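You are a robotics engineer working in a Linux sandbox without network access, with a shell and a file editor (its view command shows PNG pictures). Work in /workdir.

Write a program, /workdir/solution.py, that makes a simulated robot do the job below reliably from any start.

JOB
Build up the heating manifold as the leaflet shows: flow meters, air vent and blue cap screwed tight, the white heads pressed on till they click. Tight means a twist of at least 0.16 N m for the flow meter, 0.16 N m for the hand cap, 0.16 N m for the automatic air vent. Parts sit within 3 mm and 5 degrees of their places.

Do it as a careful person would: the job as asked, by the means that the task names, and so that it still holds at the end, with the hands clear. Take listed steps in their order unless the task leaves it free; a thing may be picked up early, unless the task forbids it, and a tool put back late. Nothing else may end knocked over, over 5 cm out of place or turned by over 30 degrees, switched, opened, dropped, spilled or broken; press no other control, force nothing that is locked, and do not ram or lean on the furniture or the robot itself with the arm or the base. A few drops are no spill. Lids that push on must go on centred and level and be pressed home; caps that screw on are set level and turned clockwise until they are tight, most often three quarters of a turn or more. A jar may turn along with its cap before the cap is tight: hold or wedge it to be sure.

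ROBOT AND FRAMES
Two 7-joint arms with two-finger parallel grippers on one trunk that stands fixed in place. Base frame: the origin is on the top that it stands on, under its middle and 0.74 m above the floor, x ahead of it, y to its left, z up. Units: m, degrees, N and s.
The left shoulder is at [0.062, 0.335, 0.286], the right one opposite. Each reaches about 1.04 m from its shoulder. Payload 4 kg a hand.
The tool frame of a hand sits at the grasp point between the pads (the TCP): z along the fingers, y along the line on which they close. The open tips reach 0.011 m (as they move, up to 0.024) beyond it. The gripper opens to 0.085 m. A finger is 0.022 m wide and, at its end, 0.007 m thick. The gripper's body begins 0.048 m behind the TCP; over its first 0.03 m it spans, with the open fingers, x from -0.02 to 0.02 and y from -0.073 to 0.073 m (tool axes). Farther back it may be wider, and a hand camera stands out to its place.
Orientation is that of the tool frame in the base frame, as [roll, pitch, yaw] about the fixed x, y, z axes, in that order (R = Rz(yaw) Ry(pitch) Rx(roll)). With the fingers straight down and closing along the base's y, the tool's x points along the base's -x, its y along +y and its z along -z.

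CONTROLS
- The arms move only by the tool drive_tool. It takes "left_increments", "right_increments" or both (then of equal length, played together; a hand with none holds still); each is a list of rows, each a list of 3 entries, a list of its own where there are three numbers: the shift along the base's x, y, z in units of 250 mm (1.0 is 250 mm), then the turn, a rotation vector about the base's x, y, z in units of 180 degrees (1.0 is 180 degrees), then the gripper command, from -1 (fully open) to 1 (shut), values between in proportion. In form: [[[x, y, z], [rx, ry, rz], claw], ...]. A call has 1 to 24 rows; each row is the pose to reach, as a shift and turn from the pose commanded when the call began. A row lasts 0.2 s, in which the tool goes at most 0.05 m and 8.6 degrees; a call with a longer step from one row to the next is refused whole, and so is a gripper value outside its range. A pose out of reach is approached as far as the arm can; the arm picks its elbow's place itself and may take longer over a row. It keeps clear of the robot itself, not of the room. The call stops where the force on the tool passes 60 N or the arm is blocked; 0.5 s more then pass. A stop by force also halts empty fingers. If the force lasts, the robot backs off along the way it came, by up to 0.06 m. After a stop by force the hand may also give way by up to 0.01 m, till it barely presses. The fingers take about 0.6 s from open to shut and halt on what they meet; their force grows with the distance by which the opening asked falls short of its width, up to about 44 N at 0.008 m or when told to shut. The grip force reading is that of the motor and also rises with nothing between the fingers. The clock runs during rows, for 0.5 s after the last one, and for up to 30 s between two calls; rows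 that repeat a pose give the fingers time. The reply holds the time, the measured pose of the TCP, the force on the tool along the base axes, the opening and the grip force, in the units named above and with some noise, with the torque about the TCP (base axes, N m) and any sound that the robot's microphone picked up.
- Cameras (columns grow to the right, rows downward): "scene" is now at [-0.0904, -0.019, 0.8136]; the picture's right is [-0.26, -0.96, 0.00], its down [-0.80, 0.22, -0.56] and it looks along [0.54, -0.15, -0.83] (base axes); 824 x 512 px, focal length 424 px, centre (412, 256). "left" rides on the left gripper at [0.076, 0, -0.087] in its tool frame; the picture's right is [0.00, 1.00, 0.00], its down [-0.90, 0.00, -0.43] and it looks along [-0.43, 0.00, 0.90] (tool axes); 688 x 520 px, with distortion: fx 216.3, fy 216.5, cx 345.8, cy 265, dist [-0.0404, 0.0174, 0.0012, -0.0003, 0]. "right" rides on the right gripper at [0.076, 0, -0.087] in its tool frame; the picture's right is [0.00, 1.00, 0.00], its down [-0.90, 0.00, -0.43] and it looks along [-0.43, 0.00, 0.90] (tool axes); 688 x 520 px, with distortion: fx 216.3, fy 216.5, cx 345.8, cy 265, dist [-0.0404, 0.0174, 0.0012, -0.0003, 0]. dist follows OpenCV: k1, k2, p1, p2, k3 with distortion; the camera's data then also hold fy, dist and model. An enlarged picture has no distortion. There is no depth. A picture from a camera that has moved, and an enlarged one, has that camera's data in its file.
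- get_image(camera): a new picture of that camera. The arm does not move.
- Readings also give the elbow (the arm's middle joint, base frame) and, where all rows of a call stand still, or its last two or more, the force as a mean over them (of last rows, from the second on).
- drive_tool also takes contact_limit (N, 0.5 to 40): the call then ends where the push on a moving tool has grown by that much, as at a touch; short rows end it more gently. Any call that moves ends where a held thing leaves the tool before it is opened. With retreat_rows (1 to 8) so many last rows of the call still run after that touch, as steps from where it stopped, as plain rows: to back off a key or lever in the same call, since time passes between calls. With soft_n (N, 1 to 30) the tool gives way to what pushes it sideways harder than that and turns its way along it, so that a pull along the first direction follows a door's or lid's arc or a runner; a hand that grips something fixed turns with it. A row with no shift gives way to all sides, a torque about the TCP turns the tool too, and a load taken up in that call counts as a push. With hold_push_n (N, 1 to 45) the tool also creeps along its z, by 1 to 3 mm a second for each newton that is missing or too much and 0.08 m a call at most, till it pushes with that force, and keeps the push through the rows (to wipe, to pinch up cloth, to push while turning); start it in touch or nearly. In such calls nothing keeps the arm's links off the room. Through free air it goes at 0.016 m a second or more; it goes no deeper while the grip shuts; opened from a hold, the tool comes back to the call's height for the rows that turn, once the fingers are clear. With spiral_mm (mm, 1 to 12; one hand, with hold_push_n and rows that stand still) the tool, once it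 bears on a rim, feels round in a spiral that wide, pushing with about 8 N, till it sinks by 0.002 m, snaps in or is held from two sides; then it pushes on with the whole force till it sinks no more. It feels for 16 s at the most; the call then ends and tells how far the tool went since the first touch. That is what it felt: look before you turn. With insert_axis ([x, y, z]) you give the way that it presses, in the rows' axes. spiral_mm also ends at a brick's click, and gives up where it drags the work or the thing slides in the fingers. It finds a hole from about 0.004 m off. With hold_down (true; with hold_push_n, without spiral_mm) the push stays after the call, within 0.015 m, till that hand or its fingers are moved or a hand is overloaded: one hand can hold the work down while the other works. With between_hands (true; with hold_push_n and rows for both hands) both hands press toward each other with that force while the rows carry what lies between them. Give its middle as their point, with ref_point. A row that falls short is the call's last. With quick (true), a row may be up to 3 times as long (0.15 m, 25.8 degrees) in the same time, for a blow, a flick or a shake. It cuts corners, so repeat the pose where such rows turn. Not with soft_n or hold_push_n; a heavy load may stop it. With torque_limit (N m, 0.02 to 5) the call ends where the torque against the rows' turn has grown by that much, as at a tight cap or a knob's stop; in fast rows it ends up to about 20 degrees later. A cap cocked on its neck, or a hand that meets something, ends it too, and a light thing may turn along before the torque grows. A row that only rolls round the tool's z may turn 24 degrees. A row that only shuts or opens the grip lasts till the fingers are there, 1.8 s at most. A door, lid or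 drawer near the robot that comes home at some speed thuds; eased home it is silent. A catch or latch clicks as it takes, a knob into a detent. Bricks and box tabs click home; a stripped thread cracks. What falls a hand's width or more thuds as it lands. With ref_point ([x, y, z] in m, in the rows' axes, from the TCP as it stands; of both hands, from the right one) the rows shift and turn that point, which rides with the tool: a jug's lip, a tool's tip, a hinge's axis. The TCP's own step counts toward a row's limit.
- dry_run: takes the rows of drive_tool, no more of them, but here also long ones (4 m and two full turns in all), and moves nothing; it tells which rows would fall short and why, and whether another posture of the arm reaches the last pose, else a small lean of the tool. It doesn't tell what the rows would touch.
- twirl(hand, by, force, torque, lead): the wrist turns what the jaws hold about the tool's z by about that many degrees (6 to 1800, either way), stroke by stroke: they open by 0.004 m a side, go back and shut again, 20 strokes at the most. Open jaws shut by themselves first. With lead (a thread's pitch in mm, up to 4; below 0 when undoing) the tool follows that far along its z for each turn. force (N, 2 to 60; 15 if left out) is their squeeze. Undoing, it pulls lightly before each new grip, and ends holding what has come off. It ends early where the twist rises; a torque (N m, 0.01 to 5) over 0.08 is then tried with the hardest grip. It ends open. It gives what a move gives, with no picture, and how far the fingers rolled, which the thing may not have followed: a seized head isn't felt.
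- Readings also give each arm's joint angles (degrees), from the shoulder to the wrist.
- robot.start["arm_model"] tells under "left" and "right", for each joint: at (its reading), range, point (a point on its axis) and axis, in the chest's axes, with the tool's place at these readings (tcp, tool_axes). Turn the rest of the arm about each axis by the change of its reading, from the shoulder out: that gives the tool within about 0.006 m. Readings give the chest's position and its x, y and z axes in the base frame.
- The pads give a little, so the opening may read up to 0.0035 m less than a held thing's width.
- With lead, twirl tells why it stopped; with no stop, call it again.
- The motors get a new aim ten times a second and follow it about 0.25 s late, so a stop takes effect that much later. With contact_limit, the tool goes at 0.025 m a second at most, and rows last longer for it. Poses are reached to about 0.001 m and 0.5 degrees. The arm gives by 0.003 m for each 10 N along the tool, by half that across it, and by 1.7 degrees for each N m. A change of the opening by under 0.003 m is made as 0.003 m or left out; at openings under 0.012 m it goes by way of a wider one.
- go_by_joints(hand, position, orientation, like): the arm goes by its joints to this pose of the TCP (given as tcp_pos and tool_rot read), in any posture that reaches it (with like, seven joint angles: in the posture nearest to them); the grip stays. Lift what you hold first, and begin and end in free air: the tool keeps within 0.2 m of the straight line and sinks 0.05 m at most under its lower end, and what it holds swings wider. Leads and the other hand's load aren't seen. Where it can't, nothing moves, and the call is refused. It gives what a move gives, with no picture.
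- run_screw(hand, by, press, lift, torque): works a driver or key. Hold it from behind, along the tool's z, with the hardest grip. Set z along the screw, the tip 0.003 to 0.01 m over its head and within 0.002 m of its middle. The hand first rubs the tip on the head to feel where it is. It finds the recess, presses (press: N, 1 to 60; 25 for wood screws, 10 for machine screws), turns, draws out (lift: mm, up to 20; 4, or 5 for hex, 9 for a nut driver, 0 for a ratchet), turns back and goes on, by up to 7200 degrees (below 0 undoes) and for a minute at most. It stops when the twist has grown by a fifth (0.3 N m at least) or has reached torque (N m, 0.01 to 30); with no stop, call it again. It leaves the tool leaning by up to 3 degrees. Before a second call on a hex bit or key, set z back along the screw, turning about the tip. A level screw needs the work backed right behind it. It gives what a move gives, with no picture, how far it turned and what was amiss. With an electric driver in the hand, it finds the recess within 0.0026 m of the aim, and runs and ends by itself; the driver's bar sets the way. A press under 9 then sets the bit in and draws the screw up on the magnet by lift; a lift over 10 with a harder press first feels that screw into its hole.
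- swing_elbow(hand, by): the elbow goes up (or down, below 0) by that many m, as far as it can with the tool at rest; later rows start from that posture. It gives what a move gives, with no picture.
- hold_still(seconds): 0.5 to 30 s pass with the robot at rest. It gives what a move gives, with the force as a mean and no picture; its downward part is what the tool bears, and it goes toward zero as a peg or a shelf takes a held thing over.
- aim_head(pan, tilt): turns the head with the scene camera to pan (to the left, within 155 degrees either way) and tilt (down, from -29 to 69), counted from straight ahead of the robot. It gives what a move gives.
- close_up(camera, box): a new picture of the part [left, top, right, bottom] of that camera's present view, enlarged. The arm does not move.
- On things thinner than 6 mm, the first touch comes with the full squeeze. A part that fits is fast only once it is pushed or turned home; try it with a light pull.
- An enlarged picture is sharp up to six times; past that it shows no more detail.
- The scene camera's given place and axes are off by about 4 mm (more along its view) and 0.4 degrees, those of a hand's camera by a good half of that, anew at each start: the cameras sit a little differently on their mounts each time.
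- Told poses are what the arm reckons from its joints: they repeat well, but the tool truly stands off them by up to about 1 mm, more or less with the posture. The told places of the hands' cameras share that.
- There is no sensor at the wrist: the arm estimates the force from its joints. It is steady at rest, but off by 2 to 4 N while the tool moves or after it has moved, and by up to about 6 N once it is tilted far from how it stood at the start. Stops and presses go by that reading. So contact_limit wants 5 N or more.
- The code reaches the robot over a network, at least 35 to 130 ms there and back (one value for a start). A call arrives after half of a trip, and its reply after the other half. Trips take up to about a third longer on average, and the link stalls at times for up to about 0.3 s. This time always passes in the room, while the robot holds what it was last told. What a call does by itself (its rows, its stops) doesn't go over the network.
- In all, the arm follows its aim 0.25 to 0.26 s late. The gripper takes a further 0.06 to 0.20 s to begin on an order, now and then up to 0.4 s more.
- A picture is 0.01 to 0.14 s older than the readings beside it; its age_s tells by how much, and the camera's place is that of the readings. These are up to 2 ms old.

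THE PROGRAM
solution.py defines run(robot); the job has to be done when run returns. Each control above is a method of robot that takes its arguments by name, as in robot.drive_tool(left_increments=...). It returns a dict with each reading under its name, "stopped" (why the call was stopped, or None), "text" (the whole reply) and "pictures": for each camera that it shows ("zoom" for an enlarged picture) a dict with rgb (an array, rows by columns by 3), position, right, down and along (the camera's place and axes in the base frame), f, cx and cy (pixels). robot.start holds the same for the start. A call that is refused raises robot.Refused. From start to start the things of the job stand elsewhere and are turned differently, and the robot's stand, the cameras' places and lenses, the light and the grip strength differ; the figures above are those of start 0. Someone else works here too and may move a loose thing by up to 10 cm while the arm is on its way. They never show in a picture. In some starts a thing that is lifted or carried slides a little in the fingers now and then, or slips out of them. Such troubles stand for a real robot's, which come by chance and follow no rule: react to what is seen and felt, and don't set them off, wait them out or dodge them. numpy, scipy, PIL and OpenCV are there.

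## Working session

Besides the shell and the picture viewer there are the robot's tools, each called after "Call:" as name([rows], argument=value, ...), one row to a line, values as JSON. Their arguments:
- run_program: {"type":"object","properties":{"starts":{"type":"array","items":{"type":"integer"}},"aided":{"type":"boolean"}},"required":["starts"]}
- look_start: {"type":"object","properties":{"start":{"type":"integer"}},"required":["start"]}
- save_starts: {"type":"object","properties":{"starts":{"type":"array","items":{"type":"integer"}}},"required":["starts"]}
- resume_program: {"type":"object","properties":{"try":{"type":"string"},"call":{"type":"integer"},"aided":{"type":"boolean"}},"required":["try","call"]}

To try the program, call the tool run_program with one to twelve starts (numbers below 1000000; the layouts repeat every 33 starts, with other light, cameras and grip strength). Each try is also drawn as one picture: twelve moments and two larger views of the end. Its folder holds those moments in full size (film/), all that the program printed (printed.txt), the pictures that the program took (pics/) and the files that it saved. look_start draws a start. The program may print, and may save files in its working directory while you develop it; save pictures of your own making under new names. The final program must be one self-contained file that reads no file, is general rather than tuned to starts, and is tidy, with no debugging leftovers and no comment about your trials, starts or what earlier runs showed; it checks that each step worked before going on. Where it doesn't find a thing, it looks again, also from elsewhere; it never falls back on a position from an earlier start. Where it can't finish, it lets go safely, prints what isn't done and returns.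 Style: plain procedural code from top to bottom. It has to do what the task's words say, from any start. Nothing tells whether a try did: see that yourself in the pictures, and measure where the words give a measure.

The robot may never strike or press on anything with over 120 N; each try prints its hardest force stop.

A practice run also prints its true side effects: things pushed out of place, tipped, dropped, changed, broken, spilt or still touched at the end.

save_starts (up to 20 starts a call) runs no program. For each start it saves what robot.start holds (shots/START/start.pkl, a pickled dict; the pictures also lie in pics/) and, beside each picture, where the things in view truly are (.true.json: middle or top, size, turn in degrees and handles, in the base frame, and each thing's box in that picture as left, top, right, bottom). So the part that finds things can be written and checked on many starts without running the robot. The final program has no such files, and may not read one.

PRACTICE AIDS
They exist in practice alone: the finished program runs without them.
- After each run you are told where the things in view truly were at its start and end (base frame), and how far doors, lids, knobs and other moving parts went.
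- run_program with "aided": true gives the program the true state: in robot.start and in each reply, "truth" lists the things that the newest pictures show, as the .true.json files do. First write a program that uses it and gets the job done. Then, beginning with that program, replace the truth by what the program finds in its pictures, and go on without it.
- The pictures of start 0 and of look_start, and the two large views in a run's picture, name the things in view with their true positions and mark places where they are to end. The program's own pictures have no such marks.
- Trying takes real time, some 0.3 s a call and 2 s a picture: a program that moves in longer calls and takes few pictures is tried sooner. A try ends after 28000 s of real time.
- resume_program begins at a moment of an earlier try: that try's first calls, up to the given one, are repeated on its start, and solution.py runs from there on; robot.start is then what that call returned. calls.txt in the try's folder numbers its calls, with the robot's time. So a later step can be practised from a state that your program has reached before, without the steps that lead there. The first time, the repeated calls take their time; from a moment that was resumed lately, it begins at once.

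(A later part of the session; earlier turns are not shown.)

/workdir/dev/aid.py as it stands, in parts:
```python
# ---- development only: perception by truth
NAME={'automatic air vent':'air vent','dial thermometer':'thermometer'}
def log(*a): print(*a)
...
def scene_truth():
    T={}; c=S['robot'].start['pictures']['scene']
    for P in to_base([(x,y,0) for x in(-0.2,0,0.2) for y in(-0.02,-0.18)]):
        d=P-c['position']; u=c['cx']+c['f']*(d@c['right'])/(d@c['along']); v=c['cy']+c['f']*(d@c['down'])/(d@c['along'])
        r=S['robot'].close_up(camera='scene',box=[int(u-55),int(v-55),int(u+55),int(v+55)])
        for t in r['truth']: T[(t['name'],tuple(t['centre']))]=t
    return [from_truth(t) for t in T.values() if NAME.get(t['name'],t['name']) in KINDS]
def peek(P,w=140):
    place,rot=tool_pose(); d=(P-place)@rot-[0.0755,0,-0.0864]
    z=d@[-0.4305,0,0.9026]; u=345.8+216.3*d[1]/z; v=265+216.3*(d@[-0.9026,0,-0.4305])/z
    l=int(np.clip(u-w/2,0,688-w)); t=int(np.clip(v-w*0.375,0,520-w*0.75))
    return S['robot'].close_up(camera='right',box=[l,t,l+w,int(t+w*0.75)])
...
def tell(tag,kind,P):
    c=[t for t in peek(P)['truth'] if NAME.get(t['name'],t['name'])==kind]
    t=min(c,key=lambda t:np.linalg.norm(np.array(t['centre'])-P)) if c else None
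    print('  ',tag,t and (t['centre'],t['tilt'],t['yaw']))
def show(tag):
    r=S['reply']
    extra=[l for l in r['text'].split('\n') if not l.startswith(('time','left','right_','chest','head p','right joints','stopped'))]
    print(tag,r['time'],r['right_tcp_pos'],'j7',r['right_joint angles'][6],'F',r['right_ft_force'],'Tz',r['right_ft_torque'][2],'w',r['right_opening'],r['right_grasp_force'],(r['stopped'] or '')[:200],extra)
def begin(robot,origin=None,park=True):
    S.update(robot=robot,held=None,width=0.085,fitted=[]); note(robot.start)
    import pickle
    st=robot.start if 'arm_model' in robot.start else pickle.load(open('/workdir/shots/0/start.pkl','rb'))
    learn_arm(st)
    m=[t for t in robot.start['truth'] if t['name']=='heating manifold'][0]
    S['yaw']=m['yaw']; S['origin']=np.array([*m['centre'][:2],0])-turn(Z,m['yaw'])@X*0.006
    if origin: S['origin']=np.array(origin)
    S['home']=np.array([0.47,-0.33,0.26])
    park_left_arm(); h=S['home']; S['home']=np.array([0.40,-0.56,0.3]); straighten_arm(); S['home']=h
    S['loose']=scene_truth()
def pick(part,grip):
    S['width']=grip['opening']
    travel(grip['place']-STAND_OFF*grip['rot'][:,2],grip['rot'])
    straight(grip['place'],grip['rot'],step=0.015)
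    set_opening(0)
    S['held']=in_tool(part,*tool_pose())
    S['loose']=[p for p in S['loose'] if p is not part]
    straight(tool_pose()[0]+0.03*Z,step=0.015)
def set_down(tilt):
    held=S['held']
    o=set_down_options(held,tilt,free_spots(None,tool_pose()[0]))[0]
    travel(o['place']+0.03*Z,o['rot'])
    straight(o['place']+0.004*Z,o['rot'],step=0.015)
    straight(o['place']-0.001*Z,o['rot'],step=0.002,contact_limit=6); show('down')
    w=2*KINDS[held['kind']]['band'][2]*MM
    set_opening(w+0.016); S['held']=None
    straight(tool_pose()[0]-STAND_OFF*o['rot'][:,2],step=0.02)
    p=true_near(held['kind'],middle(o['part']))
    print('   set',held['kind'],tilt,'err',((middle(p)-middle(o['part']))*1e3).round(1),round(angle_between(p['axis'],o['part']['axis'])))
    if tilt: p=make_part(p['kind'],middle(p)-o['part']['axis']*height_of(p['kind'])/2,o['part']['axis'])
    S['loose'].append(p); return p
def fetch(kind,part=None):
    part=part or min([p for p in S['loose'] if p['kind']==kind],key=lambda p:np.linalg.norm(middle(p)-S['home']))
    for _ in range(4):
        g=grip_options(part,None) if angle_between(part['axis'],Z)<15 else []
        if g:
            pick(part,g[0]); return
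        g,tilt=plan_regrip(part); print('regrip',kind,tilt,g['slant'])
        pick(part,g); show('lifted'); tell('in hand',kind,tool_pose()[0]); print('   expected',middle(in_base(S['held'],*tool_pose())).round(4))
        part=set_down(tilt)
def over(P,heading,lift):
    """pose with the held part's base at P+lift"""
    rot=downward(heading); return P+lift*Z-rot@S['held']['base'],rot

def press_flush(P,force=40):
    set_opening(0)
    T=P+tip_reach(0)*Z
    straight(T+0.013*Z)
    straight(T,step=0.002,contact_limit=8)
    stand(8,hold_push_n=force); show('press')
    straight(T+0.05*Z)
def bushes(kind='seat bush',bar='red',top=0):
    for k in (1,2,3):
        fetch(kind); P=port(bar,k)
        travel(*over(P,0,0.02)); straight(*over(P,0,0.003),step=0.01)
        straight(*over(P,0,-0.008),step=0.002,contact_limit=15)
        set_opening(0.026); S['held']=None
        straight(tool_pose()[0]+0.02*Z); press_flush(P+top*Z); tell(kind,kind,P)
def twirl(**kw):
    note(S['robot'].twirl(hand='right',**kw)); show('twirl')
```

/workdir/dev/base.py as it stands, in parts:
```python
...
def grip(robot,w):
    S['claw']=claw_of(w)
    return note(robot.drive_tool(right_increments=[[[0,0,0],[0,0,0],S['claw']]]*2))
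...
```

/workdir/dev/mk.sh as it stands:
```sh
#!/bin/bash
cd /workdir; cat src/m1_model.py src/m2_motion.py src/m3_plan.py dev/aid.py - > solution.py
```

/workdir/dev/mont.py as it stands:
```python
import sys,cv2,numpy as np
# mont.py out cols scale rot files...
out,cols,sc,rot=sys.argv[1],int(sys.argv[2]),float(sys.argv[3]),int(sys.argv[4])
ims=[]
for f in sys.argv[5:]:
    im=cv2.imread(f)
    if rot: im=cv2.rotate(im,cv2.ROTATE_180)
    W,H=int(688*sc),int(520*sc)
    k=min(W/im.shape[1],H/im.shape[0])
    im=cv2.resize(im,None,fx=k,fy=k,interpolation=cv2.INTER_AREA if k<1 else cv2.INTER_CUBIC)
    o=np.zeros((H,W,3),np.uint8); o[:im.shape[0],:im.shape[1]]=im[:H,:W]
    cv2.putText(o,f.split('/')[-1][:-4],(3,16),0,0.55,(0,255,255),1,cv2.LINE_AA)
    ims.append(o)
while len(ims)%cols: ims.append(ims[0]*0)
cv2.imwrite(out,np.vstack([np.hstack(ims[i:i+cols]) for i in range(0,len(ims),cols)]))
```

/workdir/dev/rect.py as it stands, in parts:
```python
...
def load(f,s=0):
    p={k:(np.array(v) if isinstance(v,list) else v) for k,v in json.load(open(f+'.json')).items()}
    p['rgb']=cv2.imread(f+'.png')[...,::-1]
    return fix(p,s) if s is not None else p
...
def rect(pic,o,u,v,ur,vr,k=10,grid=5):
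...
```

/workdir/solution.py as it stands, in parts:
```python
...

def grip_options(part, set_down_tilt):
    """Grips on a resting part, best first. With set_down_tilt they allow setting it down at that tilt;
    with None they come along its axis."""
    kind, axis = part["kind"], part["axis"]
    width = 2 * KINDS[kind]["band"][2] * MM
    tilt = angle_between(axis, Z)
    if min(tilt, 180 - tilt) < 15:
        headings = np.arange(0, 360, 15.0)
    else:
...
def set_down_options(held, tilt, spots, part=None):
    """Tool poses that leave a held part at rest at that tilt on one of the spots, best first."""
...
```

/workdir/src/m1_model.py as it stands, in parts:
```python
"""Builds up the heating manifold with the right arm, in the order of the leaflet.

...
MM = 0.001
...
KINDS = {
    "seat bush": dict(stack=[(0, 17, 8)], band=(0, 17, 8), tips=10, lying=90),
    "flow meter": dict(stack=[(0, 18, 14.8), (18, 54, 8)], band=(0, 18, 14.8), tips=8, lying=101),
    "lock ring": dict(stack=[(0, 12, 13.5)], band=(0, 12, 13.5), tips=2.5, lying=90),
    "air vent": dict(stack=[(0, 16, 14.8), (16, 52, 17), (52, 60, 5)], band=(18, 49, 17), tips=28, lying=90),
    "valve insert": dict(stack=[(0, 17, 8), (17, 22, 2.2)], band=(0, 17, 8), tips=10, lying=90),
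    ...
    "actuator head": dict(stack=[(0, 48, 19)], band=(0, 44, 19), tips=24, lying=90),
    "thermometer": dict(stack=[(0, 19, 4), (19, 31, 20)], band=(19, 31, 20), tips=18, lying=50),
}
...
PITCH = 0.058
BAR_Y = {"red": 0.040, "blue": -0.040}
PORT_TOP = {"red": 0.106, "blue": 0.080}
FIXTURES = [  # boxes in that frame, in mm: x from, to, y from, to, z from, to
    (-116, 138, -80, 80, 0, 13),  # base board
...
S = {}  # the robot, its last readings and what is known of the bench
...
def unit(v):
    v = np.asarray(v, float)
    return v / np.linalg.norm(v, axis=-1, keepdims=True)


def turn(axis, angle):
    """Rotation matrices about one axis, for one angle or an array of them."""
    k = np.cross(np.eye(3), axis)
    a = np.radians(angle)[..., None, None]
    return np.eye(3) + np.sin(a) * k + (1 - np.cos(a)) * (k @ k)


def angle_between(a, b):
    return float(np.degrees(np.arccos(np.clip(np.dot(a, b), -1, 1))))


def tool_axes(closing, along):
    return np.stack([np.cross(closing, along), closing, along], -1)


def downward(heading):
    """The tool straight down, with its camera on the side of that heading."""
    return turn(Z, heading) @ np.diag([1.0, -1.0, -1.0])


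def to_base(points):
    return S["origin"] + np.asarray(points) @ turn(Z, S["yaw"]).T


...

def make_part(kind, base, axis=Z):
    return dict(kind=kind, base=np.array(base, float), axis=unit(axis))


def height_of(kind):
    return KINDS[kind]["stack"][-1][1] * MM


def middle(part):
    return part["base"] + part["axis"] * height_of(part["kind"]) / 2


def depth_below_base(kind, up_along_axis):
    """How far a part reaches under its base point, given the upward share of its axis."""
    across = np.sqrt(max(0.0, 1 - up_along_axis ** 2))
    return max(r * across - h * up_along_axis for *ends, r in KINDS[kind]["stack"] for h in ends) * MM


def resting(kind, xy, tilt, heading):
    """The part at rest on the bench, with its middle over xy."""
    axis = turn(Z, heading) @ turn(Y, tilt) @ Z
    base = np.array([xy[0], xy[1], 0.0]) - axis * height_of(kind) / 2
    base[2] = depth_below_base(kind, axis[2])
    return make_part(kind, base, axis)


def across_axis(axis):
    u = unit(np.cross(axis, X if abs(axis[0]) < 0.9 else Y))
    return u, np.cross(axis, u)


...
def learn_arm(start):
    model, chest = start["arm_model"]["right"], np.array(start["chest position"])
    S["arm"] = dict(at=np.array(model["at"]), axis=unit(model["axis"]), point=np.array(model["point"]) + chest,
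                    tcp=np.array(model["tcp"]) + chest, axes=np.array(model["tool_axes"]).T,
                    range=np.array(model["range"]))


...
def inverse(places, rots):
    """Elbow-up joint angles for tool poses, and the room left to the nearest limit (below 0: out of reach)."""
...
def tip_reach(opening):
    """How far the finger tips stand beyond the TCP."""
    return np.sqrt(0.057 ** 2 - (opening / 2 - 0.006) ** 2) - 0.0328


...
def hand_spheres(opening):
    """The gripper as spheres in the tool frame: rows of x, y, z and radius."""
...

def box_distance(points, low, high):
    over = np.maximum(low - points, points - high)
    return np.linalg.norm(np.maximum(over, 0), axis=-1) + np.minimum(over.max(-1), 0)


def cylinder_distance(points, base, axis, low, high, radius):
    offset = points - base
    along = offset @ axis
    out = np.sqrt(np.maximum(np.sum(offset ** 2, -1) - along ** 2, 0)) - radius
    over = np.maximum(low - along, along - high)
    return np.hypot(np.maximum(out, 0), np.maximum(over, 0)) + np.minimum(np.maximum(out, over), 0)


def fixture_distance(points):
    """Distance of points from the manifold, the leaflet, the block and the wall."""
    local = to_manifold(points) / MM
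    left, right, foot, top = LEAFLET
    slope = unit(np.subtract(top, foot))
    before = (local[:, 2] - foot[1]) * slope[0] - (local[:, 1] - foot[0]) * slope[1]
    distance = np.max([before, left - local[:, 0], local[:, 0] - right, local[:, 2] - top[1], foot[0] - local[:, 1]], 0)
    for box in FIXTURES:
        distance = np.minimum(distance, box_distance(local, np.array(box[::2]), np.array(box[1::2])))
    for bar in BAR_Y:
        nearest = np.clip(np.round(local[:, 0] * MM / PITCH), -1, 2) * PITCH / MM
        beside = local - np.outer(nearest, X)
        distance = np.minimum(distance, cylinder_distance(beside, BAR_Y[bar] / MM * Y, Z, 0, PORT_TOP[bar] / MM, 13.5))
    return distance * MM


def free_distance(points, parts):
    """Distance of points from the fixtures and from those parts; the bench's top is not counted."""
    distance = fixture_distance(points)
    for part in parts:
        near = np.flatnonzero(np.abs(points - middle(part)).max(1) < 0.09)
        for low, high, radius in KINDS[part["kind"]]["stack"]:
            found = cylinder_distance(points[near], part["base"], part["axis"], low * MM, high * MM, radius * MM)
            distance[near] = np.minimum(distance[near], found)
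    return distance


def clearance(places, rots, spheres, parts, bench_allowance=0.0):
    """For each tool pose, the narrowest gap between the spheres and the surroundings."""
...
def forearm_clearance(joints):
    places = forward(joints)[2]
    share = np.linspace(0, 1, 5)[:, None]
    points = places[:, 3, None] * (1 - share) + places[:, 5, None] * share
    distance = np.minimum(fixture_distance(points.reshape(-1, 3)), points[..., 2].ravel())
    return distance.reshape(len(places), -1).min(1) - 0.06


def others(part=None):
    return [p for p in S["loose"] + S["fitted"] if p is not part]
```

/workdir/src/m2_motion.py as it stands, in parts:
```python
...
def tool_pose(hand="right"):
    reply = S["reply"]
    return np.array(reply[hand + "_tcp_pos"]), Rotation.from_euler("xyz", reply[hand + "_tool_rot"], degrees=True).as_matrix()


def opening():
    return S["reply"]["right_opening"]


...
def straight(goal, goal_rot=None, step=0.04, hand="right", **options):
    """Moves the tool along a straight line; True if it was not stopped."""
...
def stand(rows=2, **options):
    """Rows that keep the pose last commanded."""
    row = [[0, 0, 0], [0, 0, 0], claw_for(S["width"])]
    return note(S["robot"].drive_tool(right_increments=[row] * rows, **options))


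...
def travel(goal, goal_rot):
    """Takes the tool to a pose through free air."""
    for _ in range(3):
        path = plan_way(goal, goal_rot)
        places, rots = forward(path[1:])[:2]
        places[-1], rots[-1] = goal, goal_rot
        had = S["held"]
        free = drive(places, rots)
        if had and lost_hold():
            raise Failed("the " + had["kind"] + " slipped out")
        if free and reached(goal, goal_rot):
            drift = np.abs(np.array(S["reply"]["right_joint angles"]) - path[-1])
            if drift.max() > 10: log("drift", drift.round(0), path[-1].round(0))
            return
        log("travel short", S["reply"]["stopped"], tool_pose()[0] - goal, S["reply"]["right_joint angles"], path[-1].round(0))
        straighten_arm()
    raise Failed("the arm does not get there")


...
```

```bash
cd /workdir
python3 - <<'EOF'
s=open('src/m1_model.py').read()
a=s.index("FIXTURES = ["); b=s.index("S = {}")
s=s[:a]+'''MANIFOLD_BOXES = [  # in mm: x from, to, y from, to, z from, to
    (-120, 135, -78, 78, 0, 12),  # base board
    (-86, 134, -56, -24, 0, 60), (-86, 134, 24, 56, 0, 86),  # bars
    (-122, -86, -54, -26, 30, 58), (-122, -86, 26, 54, 56, 84),  # valves
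    (-106, -92, -59, -21, 58, 77), (-106, -92, 21, 59, 84, 103),  # their handles
]

# The bench's frame: origin at the corner between its right edge and its edge at the wall, x toward the wall.
BENCH_LENGTH = 0.645
BENCH_BOXES = [
    (19, 300, -600, 1500, -100, 1500),  # wall
    (-98, -48, 118, 168, 0, 19),  # wooden block
    (-539, -111, 358, 900, 60, 76),  # deck under the leaflet
    (-528, -491, 369, 900, 0, 60), (-158, -119, 369, 900, 0, 60),  # its legs
]
LEAFLET = (-539, -115, (359, 76), (510, 334))  # x from, to, then y and z of its lower and upper edge

'''+s[b:]
a=s.index("def to_base"); b=s.index("def make_part")
s=s[:a]+'''def to_base(frame, points):
    """frame is "manifold" or "bench"."""
    origin, yaw = S[frame]
    return origin + np.asarray(points) @ turn(Z, yaw).T


def from_base(frame, points):
    origin, yaw = S[frame]
    return (np.asarray(points) - origin) @ turn(Z, yaw)


def port(bar, number):
    """The middle of a port's upper rim; number 1 is next to the valve handle."""
    return to_base("manifold", [(number - 2) * PITCH, BAR_Y[bar], PORT_TOP[bar]])


'''+s[b:]
a=s.index("def box_distance"); b=s.index("def cylinder_distance")
s=s[:a]+'''def boxes_distance(x, y, z, boxes):
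    distance = np.full(x.shape, np.inf, x.dtype)
    for x0, x1, y0, y1, z0, z1 in boxes:
        a, b, c = np.maximum(x0 - x, x - x1), np.maximum(y0 - y, y - y1), np.maximum(z0 - z, z - z1)
        outside = np.sqrt(np.maximum(a, 0) ** 2 + np.maximum(b, 0) ** 2 + np.maximum(c, 0) ** 2)
        distance = np.minimum(distance, outside + np.minimum(np.maximum(np.maximum(a, b), c), 0))
    return distance


'''+s[b:]
a=s.index("def fixture_distance"); b=s.index("def free_distance")
s=s[:a]+'''def fixture_distance(points):
    """Distance of points from the manifold, the leaflet, the block and the wall."""
    x, y, z = np.ascontiguousarray(from_base("bench", points).T / MM, np.float32)
    near, far, foot, top = LEAFLET
    run, rise = unit(np.subtract(top, foot))
    leaflet = np.max([(z - foot[1]) * run - (y - foot[0]) * rise, near - x, x - far, z - top[1], foot[1] - z], 0)
    distance = np.minimum(leaflet, boxes_distance(x, y, z, BENCH_BOXES))
    x, y, z = np.ascontiguousarray(from_base("manifold", points).T / MM, np.float32)
    distance = np.minimum(distance, boxes_distance(x, y, z, MANIFOLD_BOXES))
    beside_port = x - np.clip(np.round(x * MM / PITCH), -1, 2) * PITCH / MM
    for bar in BAR_Y:
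        out, over = np.hypot(beside_port, y - BAR_Y[bar] / MM) - 13.5, z - PORT_TOP[bar] / MM
        distance = np.minimum(distance, np.hypot(np.maximum(out, 0), np.maximum(over, 0)) + np.minimum(np.maximum(out, over), 0))
    return distance * MM


'''+s[b:]
open('src/m1_model.py','w').write(s)
EOF
cat > src/m3_plan.py <<'EOF'

# ---------------------------------------------------------------- choosing grips and places

STAND_OFF = 0.06


def width_of(kind):
    return 2 * KINDS[kind]["band"][2] * MM


def pad_places(kind, slant, tilts):
    """Places for the middle of the pads' tip edge on a part that is gripped at a slant to its axis.

    They lie in the plane of a pad: height along the part's axis and offset toward the hand. The pads stay
    above the bench while the part rests at any of the tilts. Returns the places and a cost for each.
    """
    low, high, radius = KINDS[kind]["band"]
    along = -np.array([np.cos(np.radians(slant)), np.sin(np.radians(slant))])
    side = np.array([along[1], -along[0]])

    def rate(tips):
        line = np.stack([np.arange(low, high, 0.5), np.zeros(2 * (high - low))], 1) - tips[:, None]
        bearing = np.sum((np.abs(line @ side) < 9) & (line @ along < -1.5) & (line @ along > -30), 1) / 2
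        offset = tips - [(low + high) / 2, 0]
        cost = (1 - bearing / min(high - low, 18)).clip(0) * 2 + 0.02 * np.abs(offset @ side) + 0.06 * np.abs(offset @ along - 10)
        cost[bearing < 4] = np.inf
        for tilt in tilts:
            up = np.array([np.cos(np.radians(tilt)), np.sin(np.radians(tilt))])
            cost[tips @ up - 11 * abs(side @ up) + depth_below_base(kind, up[0]) / MM < 2] = np.inf
        behind = np.maximum((tips - [height_of(kind) / MM, 0]) @ along, tips @ along) + radius * abs(along[1])
        return np.where(behind > 62, np.inf, cost)  # the part would touch the palm

    if slant == 0:
        tips = np.array([(KINDS[kind]["tips"] + less, 0.0) for less in (0, 2.5, 5)])
        return tips * MM, np.where(np.isinf(rate(tips)), np.inf, [0, 1, 2.5])
    tips = np.array([(h, v) for h in np.arange(low - 12, high + 12, 0.5) for v in np.arange(-16, 5, 0.5)])
    tips = tips[np.argmin(rate(tips))] + np.array([shift * side - less * along for less in (0, 2.5, 5, 7.5) for shift in (0, -5, 5)])
    return tips * MM, rate(tips)


def grip_candidates(part, set_down_tilt):
    """Tool places, tool axes and costs of grips across a part's band.

    With set_down_tilt they allow setting it down at that tilt; with None they come along its axis.
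    """
    kind, axis = part["kind"], part["axis"]
    tilt = angle_between(axis, Z)
    upper = unit(Z - axis * axis[2]) if 15 < tilt < 165 else across_axis(axis)[0]
    shut = hand_spheres(width_of(kind))
    found = []
    for slant in [0] if set_down_tilt is None else range(0, 181, 10):
        if abs(tilt - slant) > 61 or set_down_tilt is not None and abs(set_down_tilt - slant) > 71:
            continue
        tips, costs = pad_places(kind, slant, [tilt] + ([] if set_down_tilt is None else [set_down_tilt]))
        for outward in turn(axis, np.arange(0, 360, 12.0)) @ upper:
            along = -np.cos(np.radians(slant)) * axis - np.sin(np.radians(slant)) * outward
            closing = np.cross(axis, outward)
            if along[2] > -0.48 or abs(closing[2]) > 0.6:
                continue
            places = part["base"] + tips @ [axis, outward] - tip_reach(width_of(kind)) * along
            for rot in (tool_axes(closing, along), tool_axes(-closing, along))[:1 + (slant > 0)]:
                cost = costs + angle_between(along, -Z) / 60 + 3 * abs(closing[2])
                if set_down_tilt is not None:
                    up = np.cos(np.radians(set_down_tilt)) * axis + np.sin(np.radians(set_down_tilt)) * outward
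                    lowest = (places - part["base"]) @ up + np.min((shut[:, :3] @ rot.T @ up - shut[:, 3])[shut[:, 3] > 0])
                    cost = cost + (abs(set_down_tilt - slant) / 55) ** 2
                    cost[lowest + depth_below_base(kind, up @ axis) < 0.006] = np.inf
                found += [(c, p, rot) for c, p in zip(cost, places) if np.isfinite(c)]
    found.sort(key=lambda f: f[0])
    return [np.array(column) for column in zip(*found)] if found else [np.zeros(0)] * 3


def posture_cost(places, rots, offsets):
    """How awkward the arm stands at these poses and at the offsets from them; inf where it can't."""
    joints, room = inverse(np.vstack([places] + [places + o for o in offsets]), np.vstack([rots] * (1 + len(offsets))))
    joints, room = joints[:len(places)], room.reshape(-1, len(places)).min(0)
    cost = np.maximum(0, 25 - room) / 15 + np.abs(joints[:, 6]) / 300
    return np.where((room > 3) & (forearm_clearance(joints) > 0.005), cost, np.inf)


def best_grip(part, set_down_tilt, obstacles, worst=14.0):
    """The cheapest free grip on a resting part, or None."""
    costs, all_places, all_rots = grip_candidates(part, set_down_tilt)
    width, best = width_of(part["kind"]), None
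    for first in range(0, len(costs), 150):
        if costs[first] > worst:
            break
        batch = slice(first, first + 150)
        margins = clearance(all_places[batch], all_rots[batch], hand_spheres(width + 0.002), obstacles, 0.008)
        keep = first + np.flatnonzero(margins > MM)
        if not len(keep):
            continue
        places, rots = all_places[keep], all_rots[keep]
        back = -STAND_OFF * rots[:, :, 2]
        cost = costs[keep] + posture_cost(places, rots, [back]) + np.maximum(0, 0.009 - margins[keep - first]) / 0.004
        for gap, penalty in ((0.007, 0.0), (0.004, 0.6), (0.002, 1.8)):
            live = np.flatnonzero(cost + penalty < worst)
            if not len(live):
                break
            spheres = hand_spheres(width + 2 * gap)
            margin = np.min([clearance((places + share * back)[live], rots[live], spheres, obstacles, 0.008)
                             for share in (0, 0.25, 0.6, 1)], 0)
            total = np.where(margin > MM, cost[live] + penalty + np.maximum(0, 0.009 - margin) / 0.003, np.inf)
            i = np.argmin(total)
            if total[i] < worst:
                worst = total[i]
                best = dict(place=places[live[i]], rot=rots[live[i]], opening=width + 2 * gap, cost=worst,
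                            margin=margin[i], set_down_tilt=set_down_tilt)
    return best


def choose_grip(part):
    """A grip along the axis from above if there is a good one, else one for setting the part down in a better way."""
    obstacles, grips = others(part), []
    if angle_between(part["axis"], Z) < 15:
        grips.append((0, best_grip(part, None, obstacles)))
    for extra, tilt in ((3.5, 0), (6.5, KINDS[part["kind"]]["lying"])):
        worst = min([extra + 14] + [e + g["cost"] for e, g in grips if g])
        if worst > extra and (tilt == 0 or angle_between(part["axis"], Z) > 15):
            grips.append((extra, best_grip(part, tilt, obstacles, worst - extra)))
    grips = [(extra + grip["cost"], grip) for extra, grip in grips if grip]
    return min(grips, key=lambda g: g[0])[1] if grips else None


def in_tool(part, place, rot):
    return make_part(part["kind"], (part["base"] - place) @ rot, part["axis"] @ rot)


def in_base(held, place, rot):
    return make_part(held["kind"], place + rot @ held["base"], rot @ held["axis"])


def free_spots(near):
    """Roomy places on the bench, away from its edges, where the hand can come straight down; best first."""
    local = np.array([(x, y, 0.02) for x in np.arange(0.05 - BENCH_LENGTH, -0.08, 0.015) for y in np.arange(0.045, 0.33, 0.015)])
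    spots = to_base("bench", local)
    room = np.min([free_distance(spots + [0, 0, rise], others()) for rise in (-0.012, 0.0, 0.04)], 0)
    reach = np.linalg.norm((spots - S["arm"]["point"][1])[:, :2], axis=1)
    cost = np.maximum(0, 0.065 - room) / 0.01 + np.linalg.norm(spots - near, axis=1) / 0.15
    cost += np.maximum(0, np.abs(reach - 0.48) - 0.1) / 0.05 + np.maximum(0, 0.08 - local[:, 1]) / 0.03
    chosen = []
    for i in np.argsort(cost):
        if room[i] > 0.03 and 0.29 < reach[i] < 0.68 and all(np.linalg.norm(spots[i] - c) > 0.04 for c in chosen):
            chosen.append(spots[i])
    return chosen[:7]


def choose_set_down(held, tilt, near):
    """A tool pose that leaves the held part at rest at that tilt, so that it can be taken again in a better way."""
    kind = held["kind"]
    in_hand = tool_axes(unit(Y - held["axis"] * held["axis"][1]), held["axis"])
    options = []
    for rank, spot in enumerate(free_spots(near)):
        for heading in np.arange(0, 360, 20.0):
            goal = resting(kind, spot, tilt, heading)
            for flip in (1, -1)[:1 + (tilt > 0)]:
                rot = tool_axes(flip * turn(Z, heading) @ Y, goal["axis"]) @ in_hand.T
                if rot[2, 2] < -0.25:
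                    options.append(dict(place=goal["base"] - rot @ held["base"], rot=rot, part=goal, cost=0.25 * rank))
    if not options:
        return None
    places, rots = np.array([o["place"] for o in options]), np.array([o["rot"] for o in options])
    back = -STAND_OFF * rots[:, :, 2]
    spheres = hand_spheres(width_of(kind) + 0.016)
    margin = np.min([clearance(places + share * back, rots, spheres, others(), 0.012) for share in (0, 0.5, 1)], 0)
    cost = np.array([o["cost"] for o in options]) + posture_cost(places, rots, [back, 0.04 * Z])
    cost = np.where(margin > 0.003, cost + np.maximum(0, 0.012 - margin) / 0.004, np.inf)
    best, worst = None, np.inf
    for i in np.argsort(cost)[:25]:
        if not cost[i] < worst:
            break
        after = best_grip(options[i]["part"], None if tilt == 0 else 0, others(), 4.0)
        total = cost[i] + (max(0, after["cost"] - (1.0 if tilt == 0 else 2.5)) if after else 6)
        if total < worst:
            best, worst = options[i], total
    return best

EOF
cat > dev/t_plan.py <<'EOF'
import pickle,json,sys,time,glob
for m in ['m1_model','m2_motion','m3_plan']: exec(open(f'/workdir/src/{m}.py').read())
NAME={'automatic air vent':'air vent','dial thermometer':'thermometer'}
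SHIFT={1:(0,0),7:(0,0),9:(0,-50),22:(0,0),24:(-50,0),27:(0,-100),28:(50,-100),32:(0,0)}
def from_truth(t):
    k=NAME.get(t['name'],t['name']); ax=turn(Z,t['yaw'])@turn(Y,t['tilt'])@Z
    return make_part(k,np.array(t['centre'])-ax*height_of(k)/2,ax)
def setup(s):
    st=pickle.load(open(f'/workdir/shots/{s}/start.pkl','rb')); learn_arm(st)
    T={}
    for f in glob.glob(f'/workdir/shots/{s}/pics/*.true.json'):
        for t in json.load(open(f))['things']: T[(t['name'],tuple(t['centre']))]=t
    m=[t for t in T.values() if t['name']=='heating manifold'][0]
    S['manifold']=(np.array([*m['centre'][:2],0])-turn(Z,m['yaw'])@X*0.006,m['yaw'])
    d=np.array(SHIFT[s%33])*MM if s%33 in SHIFT else S['manifold'][0][:2]-[0.518,-0.12]
    S['bench']=(np.array([0.850+d[0],-0.390+d[1],0]),0.0)
    S['loose']=[from_truth(t) for t in T.values() if NAME.get(t['name'],t['name']) in KINDS]; S['fitted']=[]
    return st
if __name__=='__main__':
  order=list(KINDS)
  for s in range(int(sys.argv[1]),int(sys.argv[2])):
    setup(s); out=[]; t0=time.time()
    for p in sorted(S['loose'],key=lambda p:order.index(p['kind'])):
        txt=''; p0=p
        for step in range(5):
            g=choose_grip(p)
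            if not g: txt+=' FAIL'+str((from_base('bench',middle(p))*1e3).round()[:2])+'%.0f/%.0f'%(angle_between(p['axis'],Z),np.degrees(np.arctan2(*p['axis'][1::-1]))); break
            if g['margin']<0.004: txt+='(m%.0f g%.0f)'%(g['margin']*1e3,(g['opening']-width_of(p['kind']))*500)
            if g['set_down_tilt'] is None: break
            S['loose']=[q for q in S['loose'] if q is not p]
            o=choose_set_down(in_tool(p,g['place'],g['rot']),g['set_down_tilt'],middle(p))
            if not o: txt+=' NOSET'; break
            txt+='U' if g['set_down_tilt']==0 else 'L'
            p=o['part']; S['loose'].append(p)
        if txt: out.append(p['kind'][-4:]+':'+txt)
        S['loose']=[q for q in S['loose'] if q is not p]
    print(s,'%.0fs'%(time.time()-t0),' '.join(out),flush=True)
EOF
export OMP_NUM_THREADS=1; (python3 dev/t_plan.py 0 17 > /tmp/p1 2>&1 &  python3 dev/t_plan.py 17 33 > /tmp/p2 2>&1; wait); cat /tmp/p1 /tmp/p2
```

```text
0 6s eter:LU eter:LU eter:LU ring:U head:U head:LU eter:U
1 8s eter:LU eter:LLLLL eter:LU head:U head:LU eter:U
2 6s eter:LU eter:U eter:LU ring:U ring:U sert:U head:LU head:LU eter:U
3 5s eter:LU eter:LU eter:LU sert:U head:U head:U
4 3s eter:U eter:LU eter:U head:U head:LU
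5 3s bush:U eter:LU eter:U eter:U ring:U head:U
6 6s eter:LU eter:LU eter:LU head:LU head:U
7 5s eter:LU eter:LU eter:U sert:U head:U eter:U
8 6s bush:U bush:U eter:LU eter:LU eter:LU head:LU head:U
9 7s bush:U bush:U eter:LLU eter:LU eter:LU ring:U head:U head:LU eter:U
10 4s eter:U eter:LU eter:LU sert:U head:LU head:U
11 5s eter:LU eter:LU eter:LU sert:U head:LU head:U
12 6s bush:U eter:U eter:LU eter:LU ring:U head:LU head:U eter:U
13 7s bush:U eter:LU eter:LU eter:LU ring:U head:LU head:LU eter:U
14 5s bush:U eter:LU eter:LU eter:LU ring:U ring: FAIL[-487.  328.]0/0 sert:U head:U head:U
15 4s bush:U eter:U eter:LU eter:LU head:U head:U eter:U
16 4s bush:U bush:U eter:U eter:LU eter:LU head:U head:LU
17 6s bush: FAIL[-173.  334.]0/0 eter:LU eter:LU eter:LU ring:U head:LU head:U eter:U
18 4s eter:U eter:U eter:LU ring:U head:LU head:U eter:U
19 3s eter:U eter:U eter:LU head:LU head:U eter:U
20 5s eter:LU eter:U eter:U sert:U sert:U head:LU head:LU
21 6s bush:U bush:U eter:LU eter:U eter:LU ring:U sert:U head:U head:(m1 g7)LU
22 5s eter:LU eter:U eter:LU ring:U sert:U head:U head:LU eter:U
23 5s bush:U eter:U eter:LU eter:U head:LU head:U
24 8s bush:U bush:U eter:LU eter:LU eter:LU ring:U head:U head:LU eter:U
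25 5s eter:U eter:LU eter:LU ring:U head:U head:LU
26 5s eter:LU eter:LU eter:LU head:U head:LU
27 4s eter:LU eter:LU eter:U head:U head:LU eter:U
28 5s bush:U eter:LU eter:LU eter:LU ring:U sert:U head:U head:U eter:U
29 5s bush:(m1 g7) eter:U eter:LU eter:LU ring:U ring:U head:U head:U
30 5s bush:(m3 g7)U eter:LU eter:U eter:LU ring:U ring:U head:U head:U
31 7s eter:LLU eter:LU eter:LU ring:U head:LU head:LU eter:U
32 6s eter:U eter:LLLLL eter:U ring:U head:LU head:U eter:U
```

```bash
cd /workdir
python3 - <<'EOF'
s=open('dev/aid.py').read()
s=s.replace("to_base([(x,y,0) for x in(-0.2,0,0.2) for y in(-0.02,-0.18)])","to_base('manifold',[(x,y,0) for x in(-0.2,0,0.2) for y in(-0.02,-0.18)])")
s=s.replace("""    S['yaw']=m['yaw']; S['origin']=np.array([*m['centre'][:2],0])-turn(Z,m['yaw'])@X*0.006
    if origin: S['origin']=np.array(origin)
""","""    o=np.array([*m['centre'][:2],0])-turn(Z,m['yaw'])@X*0.006
    d=np.round((o[:2]-[0.518,-0.12])/0.05)*0.05
    S['bench']=(np.array([0.850+d[0],-0.390+d[1],0]),0.0)
    S['manifold']=(np.array(origin) if origin else o,m['yaw'])
""")
s=s.replace("o=set_down_options(held,tilt,free_spots(None,tool_pose()[0]))[0]","o=choose_set_down(held,tilt,tool_pose()[0])")
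a=s.index("        g=grip_options(part,None) if"); b=s.index("def over")
s=s[:a]+"""        g=choose_grip(part); pick(part,g)
        if g['set_down_tilt'] is None: return
        part=set_down(g['set_down_tilt'])
"""+s[b:]
s=s.replace("; show('down')","")
s=s.replace("stand(8,hold_push_n=force); show('press')","""for i in range(3):
        stand(8,hold_push_n=force+2.5*i)
        if tool_pose()[0][2]<T[2]+0.001: break
        show('press')""")
s=s.replace("    S['loose']=scene_truth()","""    S['loose']=scene_truth()
    for P in to_base('manifold',[(0.1,-0.17,0.25),(0.15,-0.03,0.25)]):
        travel(P,downward(0))
        for t in peek(P*[1,1,0]+0.06*X,160)['truth']:
            k=NAME.get(t['name'],t['name'])
            if k in KINDS and all(np.linalg.norm(middle(p)-t['centre'])>0.005 for p in S['loose']): S['loose'].append(from_truth(t))""")
open('dev/aid.py','w').write(s)
s=open('src/m2_motion.py').read()
s=s.replace("drift.max() > 10","drift.max() > 90")
open('src/m2_motion.py','w').write(s)
EOF
dev/mk.sh <<'EOF'
def run(robot):
    begin(robot,(0.51815,-0.12065,0))
    print(len(S['loose']),[ (p['kind'],middle(p).round(3)) for p in S['loose'] if p['kind'] in('air vent','hand cap')])
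    bushes()
    for k in (1,):
        fetch('flow meter'); P=port('red',k); show('got')
        travel(*over(P,0,0.02)); straight(*over(P,0,0.003),step=0.01); tell('hover','flow meter',P)
        straight(*over(P,0,-0.010),step=0.001,contact_limit=6); show('touch'); tell('touch','flow meter',P)
        print('base z',in_base(S['held'],*tool_pose())['base'])
        for i in range(4):
            twirl(by=180,force=15,torque=0.25,lead=1.5); tell('tw','flow meter',P)
EOF
```

```text
(no output)
```

Call:
run_program(starts=[0], aided=true)

```text
start 0: the program ran to its end; ended at 212 s after 100 calls; force stops 0; side effects: none; picture: runs/015_start0/film.png
truly, at the start (base frame, m): heating manifold middle [0.524, -0.12, 0.053], turned 0.0 degrees; seat bush middle [0.683, -0.244, 0.009], turned 21.0 degrees; lock ring middle [0.301, -0.26, 0.006], turned 93.0 degrees; valve insert middle [0.319, -0.208, 0.011], turned -141.0 degrees; seat bush middle [0.333, -0.17, 0.009], turned 144.0 degrees; lock ring middle [0.364, -0.316, 0.006], turned 46.0 degrees; valve insert middle [0.443, -0.349, 0.011], turned 58.0 degrees; seat bush middle [0.726, -0.36, 0.009], turned -56.0 degrees; lock ring middle [0.551, -0.234, 0.006], turned 4.0 degrees; valve insert middle [0.729, -0.297, 0.011], turned -27.0 degrees; dial thermometer middle [0.787, -0.206, 0.013], turned -10.0 degrees; flow meter middle [0.479, -0.264, 0.013], turned 131.0 degrees; flow meter middle [0.272, -0.104, 0.013], turned -146.0 degrees; flow meter middle [0.568, -0.341, 0.013], turned 7.0 degrees; actuator head middle [0.399, -0.241, 0.019], turned 69.0 degrees; actuator head middle [0.722, -0.112, 0.019], turned 48.0 degrees
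truly, at the end (base frame, m): heating manifold middle [0.524, -0.12, 0.053], turned 0.0 degrees; seat bush middle [0.518, -0.08, 0.098], turned 14.0 degrees; lock ring middle [0.301, -0.26, 0.006], turned 93.0 degrees; valve insert middle [0.319, -0.208, 0.011], turned -141.0 degrees; seat bush middle [0.46, -0.08, 0.098], turned 114.0 degrees; lock ring middle [0.364, -0.316, 0.006], turned 46.0 degrees; valve insert middle [0.443, -0.349, 0.011], turned 58.0 degrees; seat bush middle [0.577, -0.08, 0.098], turned -50.0 degrees; lock ring middle [0.551, -0.234, 0.006], turned 4.0 degrees; valve insert middle [0.729, -0.297, 0.011], turned -27.0 degrees; flow meter middle [0.46, -0.08, 0.128], turned -74.0 degrees; flow meter middle [0.272, -0.104, 0.013], turned -146.0 degrees; flow meter middle [0.568, -0.341, 0.013], turned 7.0 degrees; actuator head middle [0.399, -0.241, 0.019], turned 69.0 degrees; actuator head middle [0.722, -0.112, 0.019], turned 48.0 degrees; hand cap middle [0.736, -0.177, 0.014], turned 128.0 degrees
15 []
   seat bush ([0.46, -0.08, 0.098], 1, 114.0)
   seat bush ([0.519, -0.08, 0.098], 0, 14.0)
press 88.2 [0.576, -0.0804, 0.1345] j7 -26.9 F [-10.7, -4.7, 34.3] Tz 0.16 w 0.0 34.0  []
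   seat bush ([0.577, -0.08, 0.098], 0, -50.0)
   set flow meter 101 err [-10.   0.  -0.] 68
   set flow meter 0 err [ 2. -1.  0.] 0
got 140.6 [0.6317, -0.2706, 0.062] j7 -5.3 F [1.5, 0.8, -2.4] Tz -0.2 w 0.0295 44.2  []
   hover ([0.46, -0.08, 0.136], 0, -73.0)
touch 147.1 [0.4601, -0.08, 0.1355] j7 -36.6 F [-1.4, 0.0, 1.7] Tz 0.1 w 0.0295 43.4 stopped in row 7 (right hand): the force on the tool changed by as much as was asked; the commanded pose now lies on the row's line, as far along as the tool got []
   touch ([0.46, -0.08, 0.131], 0, -73.0)
base z [ 0.46017947 -0.0802988   0.10390009]
twirl 156.6 [0.4591, -0.0795, 0.1349] j7 -174.8 F [0.0, 0.7, 0.5] Tz 0.08 w 0.044 0.0  ['fingers rolled: 180.0', 'strokes: 2']
   tw ([0.46, -0.08, 0.13], 0, 107.0)
twirl 175.0 [0.4603, -0.0799, 0.1343] j7 -175.1 F [-0.1, 0.3, -0.8] Tz -0.16 w 0.044 0.1  ['fingers rolled: 180.0', 'strokes: 2']
   tw ([0.46, -0.08, 0.129], 0, -73.0)
twirl 193.5 [0.4586, -0.0798, 0.1334] j7 -175.8 F [0.7, 0.8, 0.2] Tz -0.03 w 0.044 0.0  ['fingers rolled: 180.0', 'strokes: 2']
   tw ([0.46, -0.08, 0.129], 0, 106.0)
twirl 212.0 [0.4607, -0.0795, 0.1332] j7 -175.6 F [1.0, 0.6, 1.0] Tz -0.01 w 0.044 0.0  ['fingers rolled: 180.0', 'strokes: 2']
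   tw ([0.46, -0.08, 0.128], 0, -74.0)
```

```bash
cd /workdir
python3 - <<'EOF'
s=open('dev/aid.py').read()
s=s.replace("[(0.1,-0.17,0.25),(0.15,-0.03,0.25)]","[(0.10,-0.2,0.09),(0.16,-0.1,0.12)]")
open('dev/aid.py','w').write(s)
EOF
dev/mk.sh <<'EOF'
def screw(kind,P,heading=0):
    fetch(kind)
    travel(*over(P,heading,0.02)); straight(*over(P,heading,0.003),step=0.01)
    straight(*over(P,heading,-0.010),step=0.001,contact_limit=6); tell('touch',kind,P)
    h=in_base(S['held'],*tool_pose()); print('base z',h['base'].round(4))
    for i in range(3):
        twirl(by=1080,force=15,torque=0.25,lead=1.5); tell('tw',kind,P)
        if S['reply']['stopped']: break
    S['held']=None; S['width']=opening(); S['fitted'].append(make_part(kind,P-0.007*Z))
    straight(tool_pose()[0]+0.07*Z)
def run(robot):
    begin(robot,(0.51815,-0.12065,0))
    print(len(S['loose']),[ (p['kind'],middle(p).round(3),p['axis'].round(2)) for p in S['loose'] if p['kind'] in('air vent','hand cap')])
    bushes()
    for k in (1,2,3): screw('flow meter',port('red',k))
EOF
```

```text
(no output)
```

Call:
run_program(starts=[0], aided=true)

```text
start 0: the program crashed; ended at 276 s after 122 calls; force stops 0; side effects: floor meter2 is still touched; picture: runs/016_start0/film.png
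truly, at the start (base frame, m): heating manifold middle [0.524, -0.12, 0.053], turned 0.0 degrees; seat bush middle [0.683, -0.244, 0.009], turned 21.0 degrees; lock ring middle [0.301, -0.26, 0.006], turned 93.0 degrees; valve insert middle [0.319, -0.208, 0.011], turned -141.0 degrees; seat bush middle [0.333, -0.17, 0.009], turned 144.0 degrees; lock ring middle [0.364, -0.316, 0.006], turned 46.0 degrees; valve insert middle [0.443, -0.349, 0.011], turned 58.0 degrees; seat bush middle [0.726, -0.36, 0.009], turned -56.0 degrees; lock ring middle [0.551, -0.234, 0.006], turned 4.0 degrees; valve insert middle [0.729, -0.297, 0.011], turned -27.0 degrees; dial thermometer middle [0.787, -0.206, 0.013], turned -10.0 degrees; flow meter middle [0.479, -0.264, 0.013], turned 131.0 degrees; flow meter middle [0.272, -0.104, 0.013], turned -146.0 degrees; flow meter middle [0.568, -0.341, 0.013], turned 7.0 degrees; actuator head middle [0.399, -0.241, 0.019], turned 69.0 degrees; actuator head middle [0.722, -0.112, 0.019], turned 48.0 degrees
truly, at the end (base frame, m): heating manifold middle [0.524, -0.12, 0.053], turned 0.0 degrees; seat bush middle [0.518, -0.08, 0.098], turned 15.0 degrees; lock ring middle [0.301, -0.26, 0.006], turned 93.0 degrees; valve insert middle [0.319, -0.208, 0.011], turned -141.0 degrees; seat bush middle [0.46, -0.08, 0.098], turned 114.0 degrees; lock ring middle [0.364, -0.316, 0.006], turned 46.0 degrees; valve insert middle [0.443, -0.349, 0.011], turned 58.0 degrees; seat bush middle [0.577, -0.08, 0.098], turned -58.0 degrees; lock ring middle [0.551, -0.234, 0.006], turned 4.0 degrees; valve insert middle [0.729, -0.297, 0.011], turned -27.0 degrees; dial thermometer middle [0.787, -0.206, 0.013], turned -10.0 degrees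; flow meter middle [0.46, -0.08, 0.126], turned -91.0 degrees; flow meter middle [0.272, -0.104, 0.013], turned -146.0 degrees; flow meter middle [0.518, -0.08, 0.131], turned -102.0 degrees; actuator head middle [0.399, -0.241, 0.019], turned 69.0 degrees; actuator head middle [0.722, -0.112, 0.019], turned 48.0 degrees
15 []
   seat bush ([0.461, -0.08, 0.098], 1, 114.0)
   seat bush ([0.519, -0.08, 0.098], 0, 15.0)
press 81.5 [0.5772, -0.0796, 0.134] j7 -26.0 F [-8.7, -5.2, 33.7] Tz 0.05 w 0.0 34.1  []
   seat bush ([0.577, -0.08, 0.098], 0, -58.0)
   set flow meter 101 err [-2.  0. -0.] 35
   set flow meter 0 err [-0.  0.  0.] 0
   touch ([0.46, -0.08, 0.131], 0, -98.0)
base z [ 0.4597 -0.0807  0.1039]
twirl 202.0 [0.4595, -0.08, 0.1316] j7 -175.4 F [1.8, -0.6, -0.8] Tz -0.02 w 0.0444 0.0  ['fingers rolled: 900.0', 'strokes: 6']
   tw ([0.46, -0.08, 0.127], 0, 81.0)
twirl 228.1 [0.4598, -0.0796, 0.1308] j7 -119.6 F [0.7, 0.4, -0.7] Tz -0.14 w 0.0444 0.0 the twist at the wrist rose to the torque asked for ['fingers rolled: 143.0', 'strokes: 3']
   tw ([0.46, -0.08, 0.126], 0, -91.0)
   set flow meter 101 err [-0. -2. -0.] 34
   set flow meter 0 err [-0.  0.  0.] 0
Traceback (most recent call last):
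  File "solution.py", line 706, in run
    for k in (1,2,3): screw('flow meter',port('red',k))
                      ~~~~~^^^^^^^^^^^^^^^^^^^^^^^^^^^^
  File "solution.py", line 694, in screw
    travel(*over(P,heading,0.02)); straight(*over(P,heading,0.003),step=0.01)
    ~~~~~~^^^^^^^^^^^^^^^^^^^^^^^
  File "solution.py", line 385, in travel
    raise Failed("the " + had["kind"] + " slipped out")
<run_path>.Failed: the flow meter slipped out
```

```bash
cd /workdir; tail -22 runs/016_start0/calls.txt; ls runs/016_start0 runs/016_start0/film; tail -5 runs/016_start0/printed.txt
```

```text
101 242.4 s drive_tool
102 243.5 s drive_tool
103 244.7 s drive_tool
104 246.1 s drive_tool
105 246.1 s close_up
106 248.3 s drive_tool
107 249.7 s drive_tool
108 251.0 s drive_tool
109 252.0 s drive_tool
110 256.7 s drive_tool
111 258.1 s drive_tool
112 259.1 s drive_tool
113 260.3 s drive_tool
114 261.4 s drive_tool
115 262.8 s drive_tool
116 262.8 s close_up
117 267.7 s drive_tool
118 268.6 s drive_tool
119 269.9 s drive_tool
120 271.6 s drive_tool
121 272.9 s drive_tool
122 275.5 s drive_tool
runs/016_start0:
calls.txt
film
film.png
pics
printed.txt
solution.py

runs/016_start0/film:
00_0s.png
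01_16s.png
02_35s.png
03_47s.png
04_58s.png
05_76s.png
06_87s.png
07_112s.png
08_129s.png
09_202s.png
10_257s.png
11_276s.png
    travel(*over(P,heading,0.02)); straight(*over(P,heading,0.003),step=0.01)
    ~~~~~~^^^^^^^^^^^^^^^^^^^^^^^
  File "solution.py", line 385, in travel
    raise Failed("the " + had["kind"] + " slipped out")
<run_path>.Failed: the flow meter slipped out
```

View /workdir/runs/016_start0/film.png

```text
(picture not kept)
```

```bash
cd /workdir; ls runs/016_start0/pics | grep zoom | head -24 | tr '\n' ' '; python3 - <<'EOF'
import json,glob
for s in (0,33):
  for f in sorted(glob.glob(f'/workdir/shots/{s}/pics/*.true.json')):
    t=json.load(open(f))['things']; print(f[-20:],len(t),[(x['name'],x['centre'],x['yaw'],x['tilt']) for x in t if x['name'] in('hand cap','automatic air vent')])
EOF
python3 dev/mont.py /tmp/a.png 2 0.6 0 $(ls runs/016_start0/pics/*zoom.png | sed -n 7,8p)
```

```text
007_zoom.json 007_zoom.png 008_zoom.json 008_zoom.png 009_zoom.json 009_zoom.png 010_zoom.json 010_zoom.png 011_zoom.json 011_zoom.png 012_zoom.json 012_zoom.png 014_zoom.json 014_zoom.png 016_zoom.json 016_zoom.png 035_zoom.json 035_zoom.png 053_zoom.json 053_zoom.png 073_zoom.json 073_zoom.png 085_zoom.json 085_zoom.png s/000_left.true.json 16 []
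/000_right.true.json 16 []
/000_scene.true.json 16 []
s/000_left.true.json 16 []
/000_right.true.json 16 []
/000_scene.true.json 16 []
```

View /tmp/a.png

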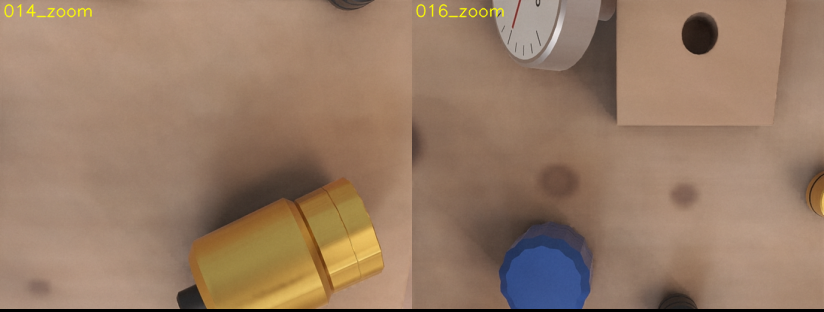

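```bash
cd /workdir; cat > /tmp/m.py <<'EOF'
exec(open('dev/rect.py').read())
a=load('runs/016_start0/pics/014_zoom'); b=load('runs/016_start0/pics/016_zoom')
k=1/0.6
print(back(a,364*k,226*k,0.017),back(a,210*k,290*k,0.017),back(a,318*k,246*k,0.017), back(b,(545-412)*k,275*k,0.028))
EOF
python3 /tmp/m.py
```

```text
[ 0.66375051 -0.36707437  0.017     ] [ 0.64409724 -0.32253668  0.017     ] [ 0.65782401 -0.35426202  0.017     ] [ 0.70648207 -0.19591226  0.028     ]
```

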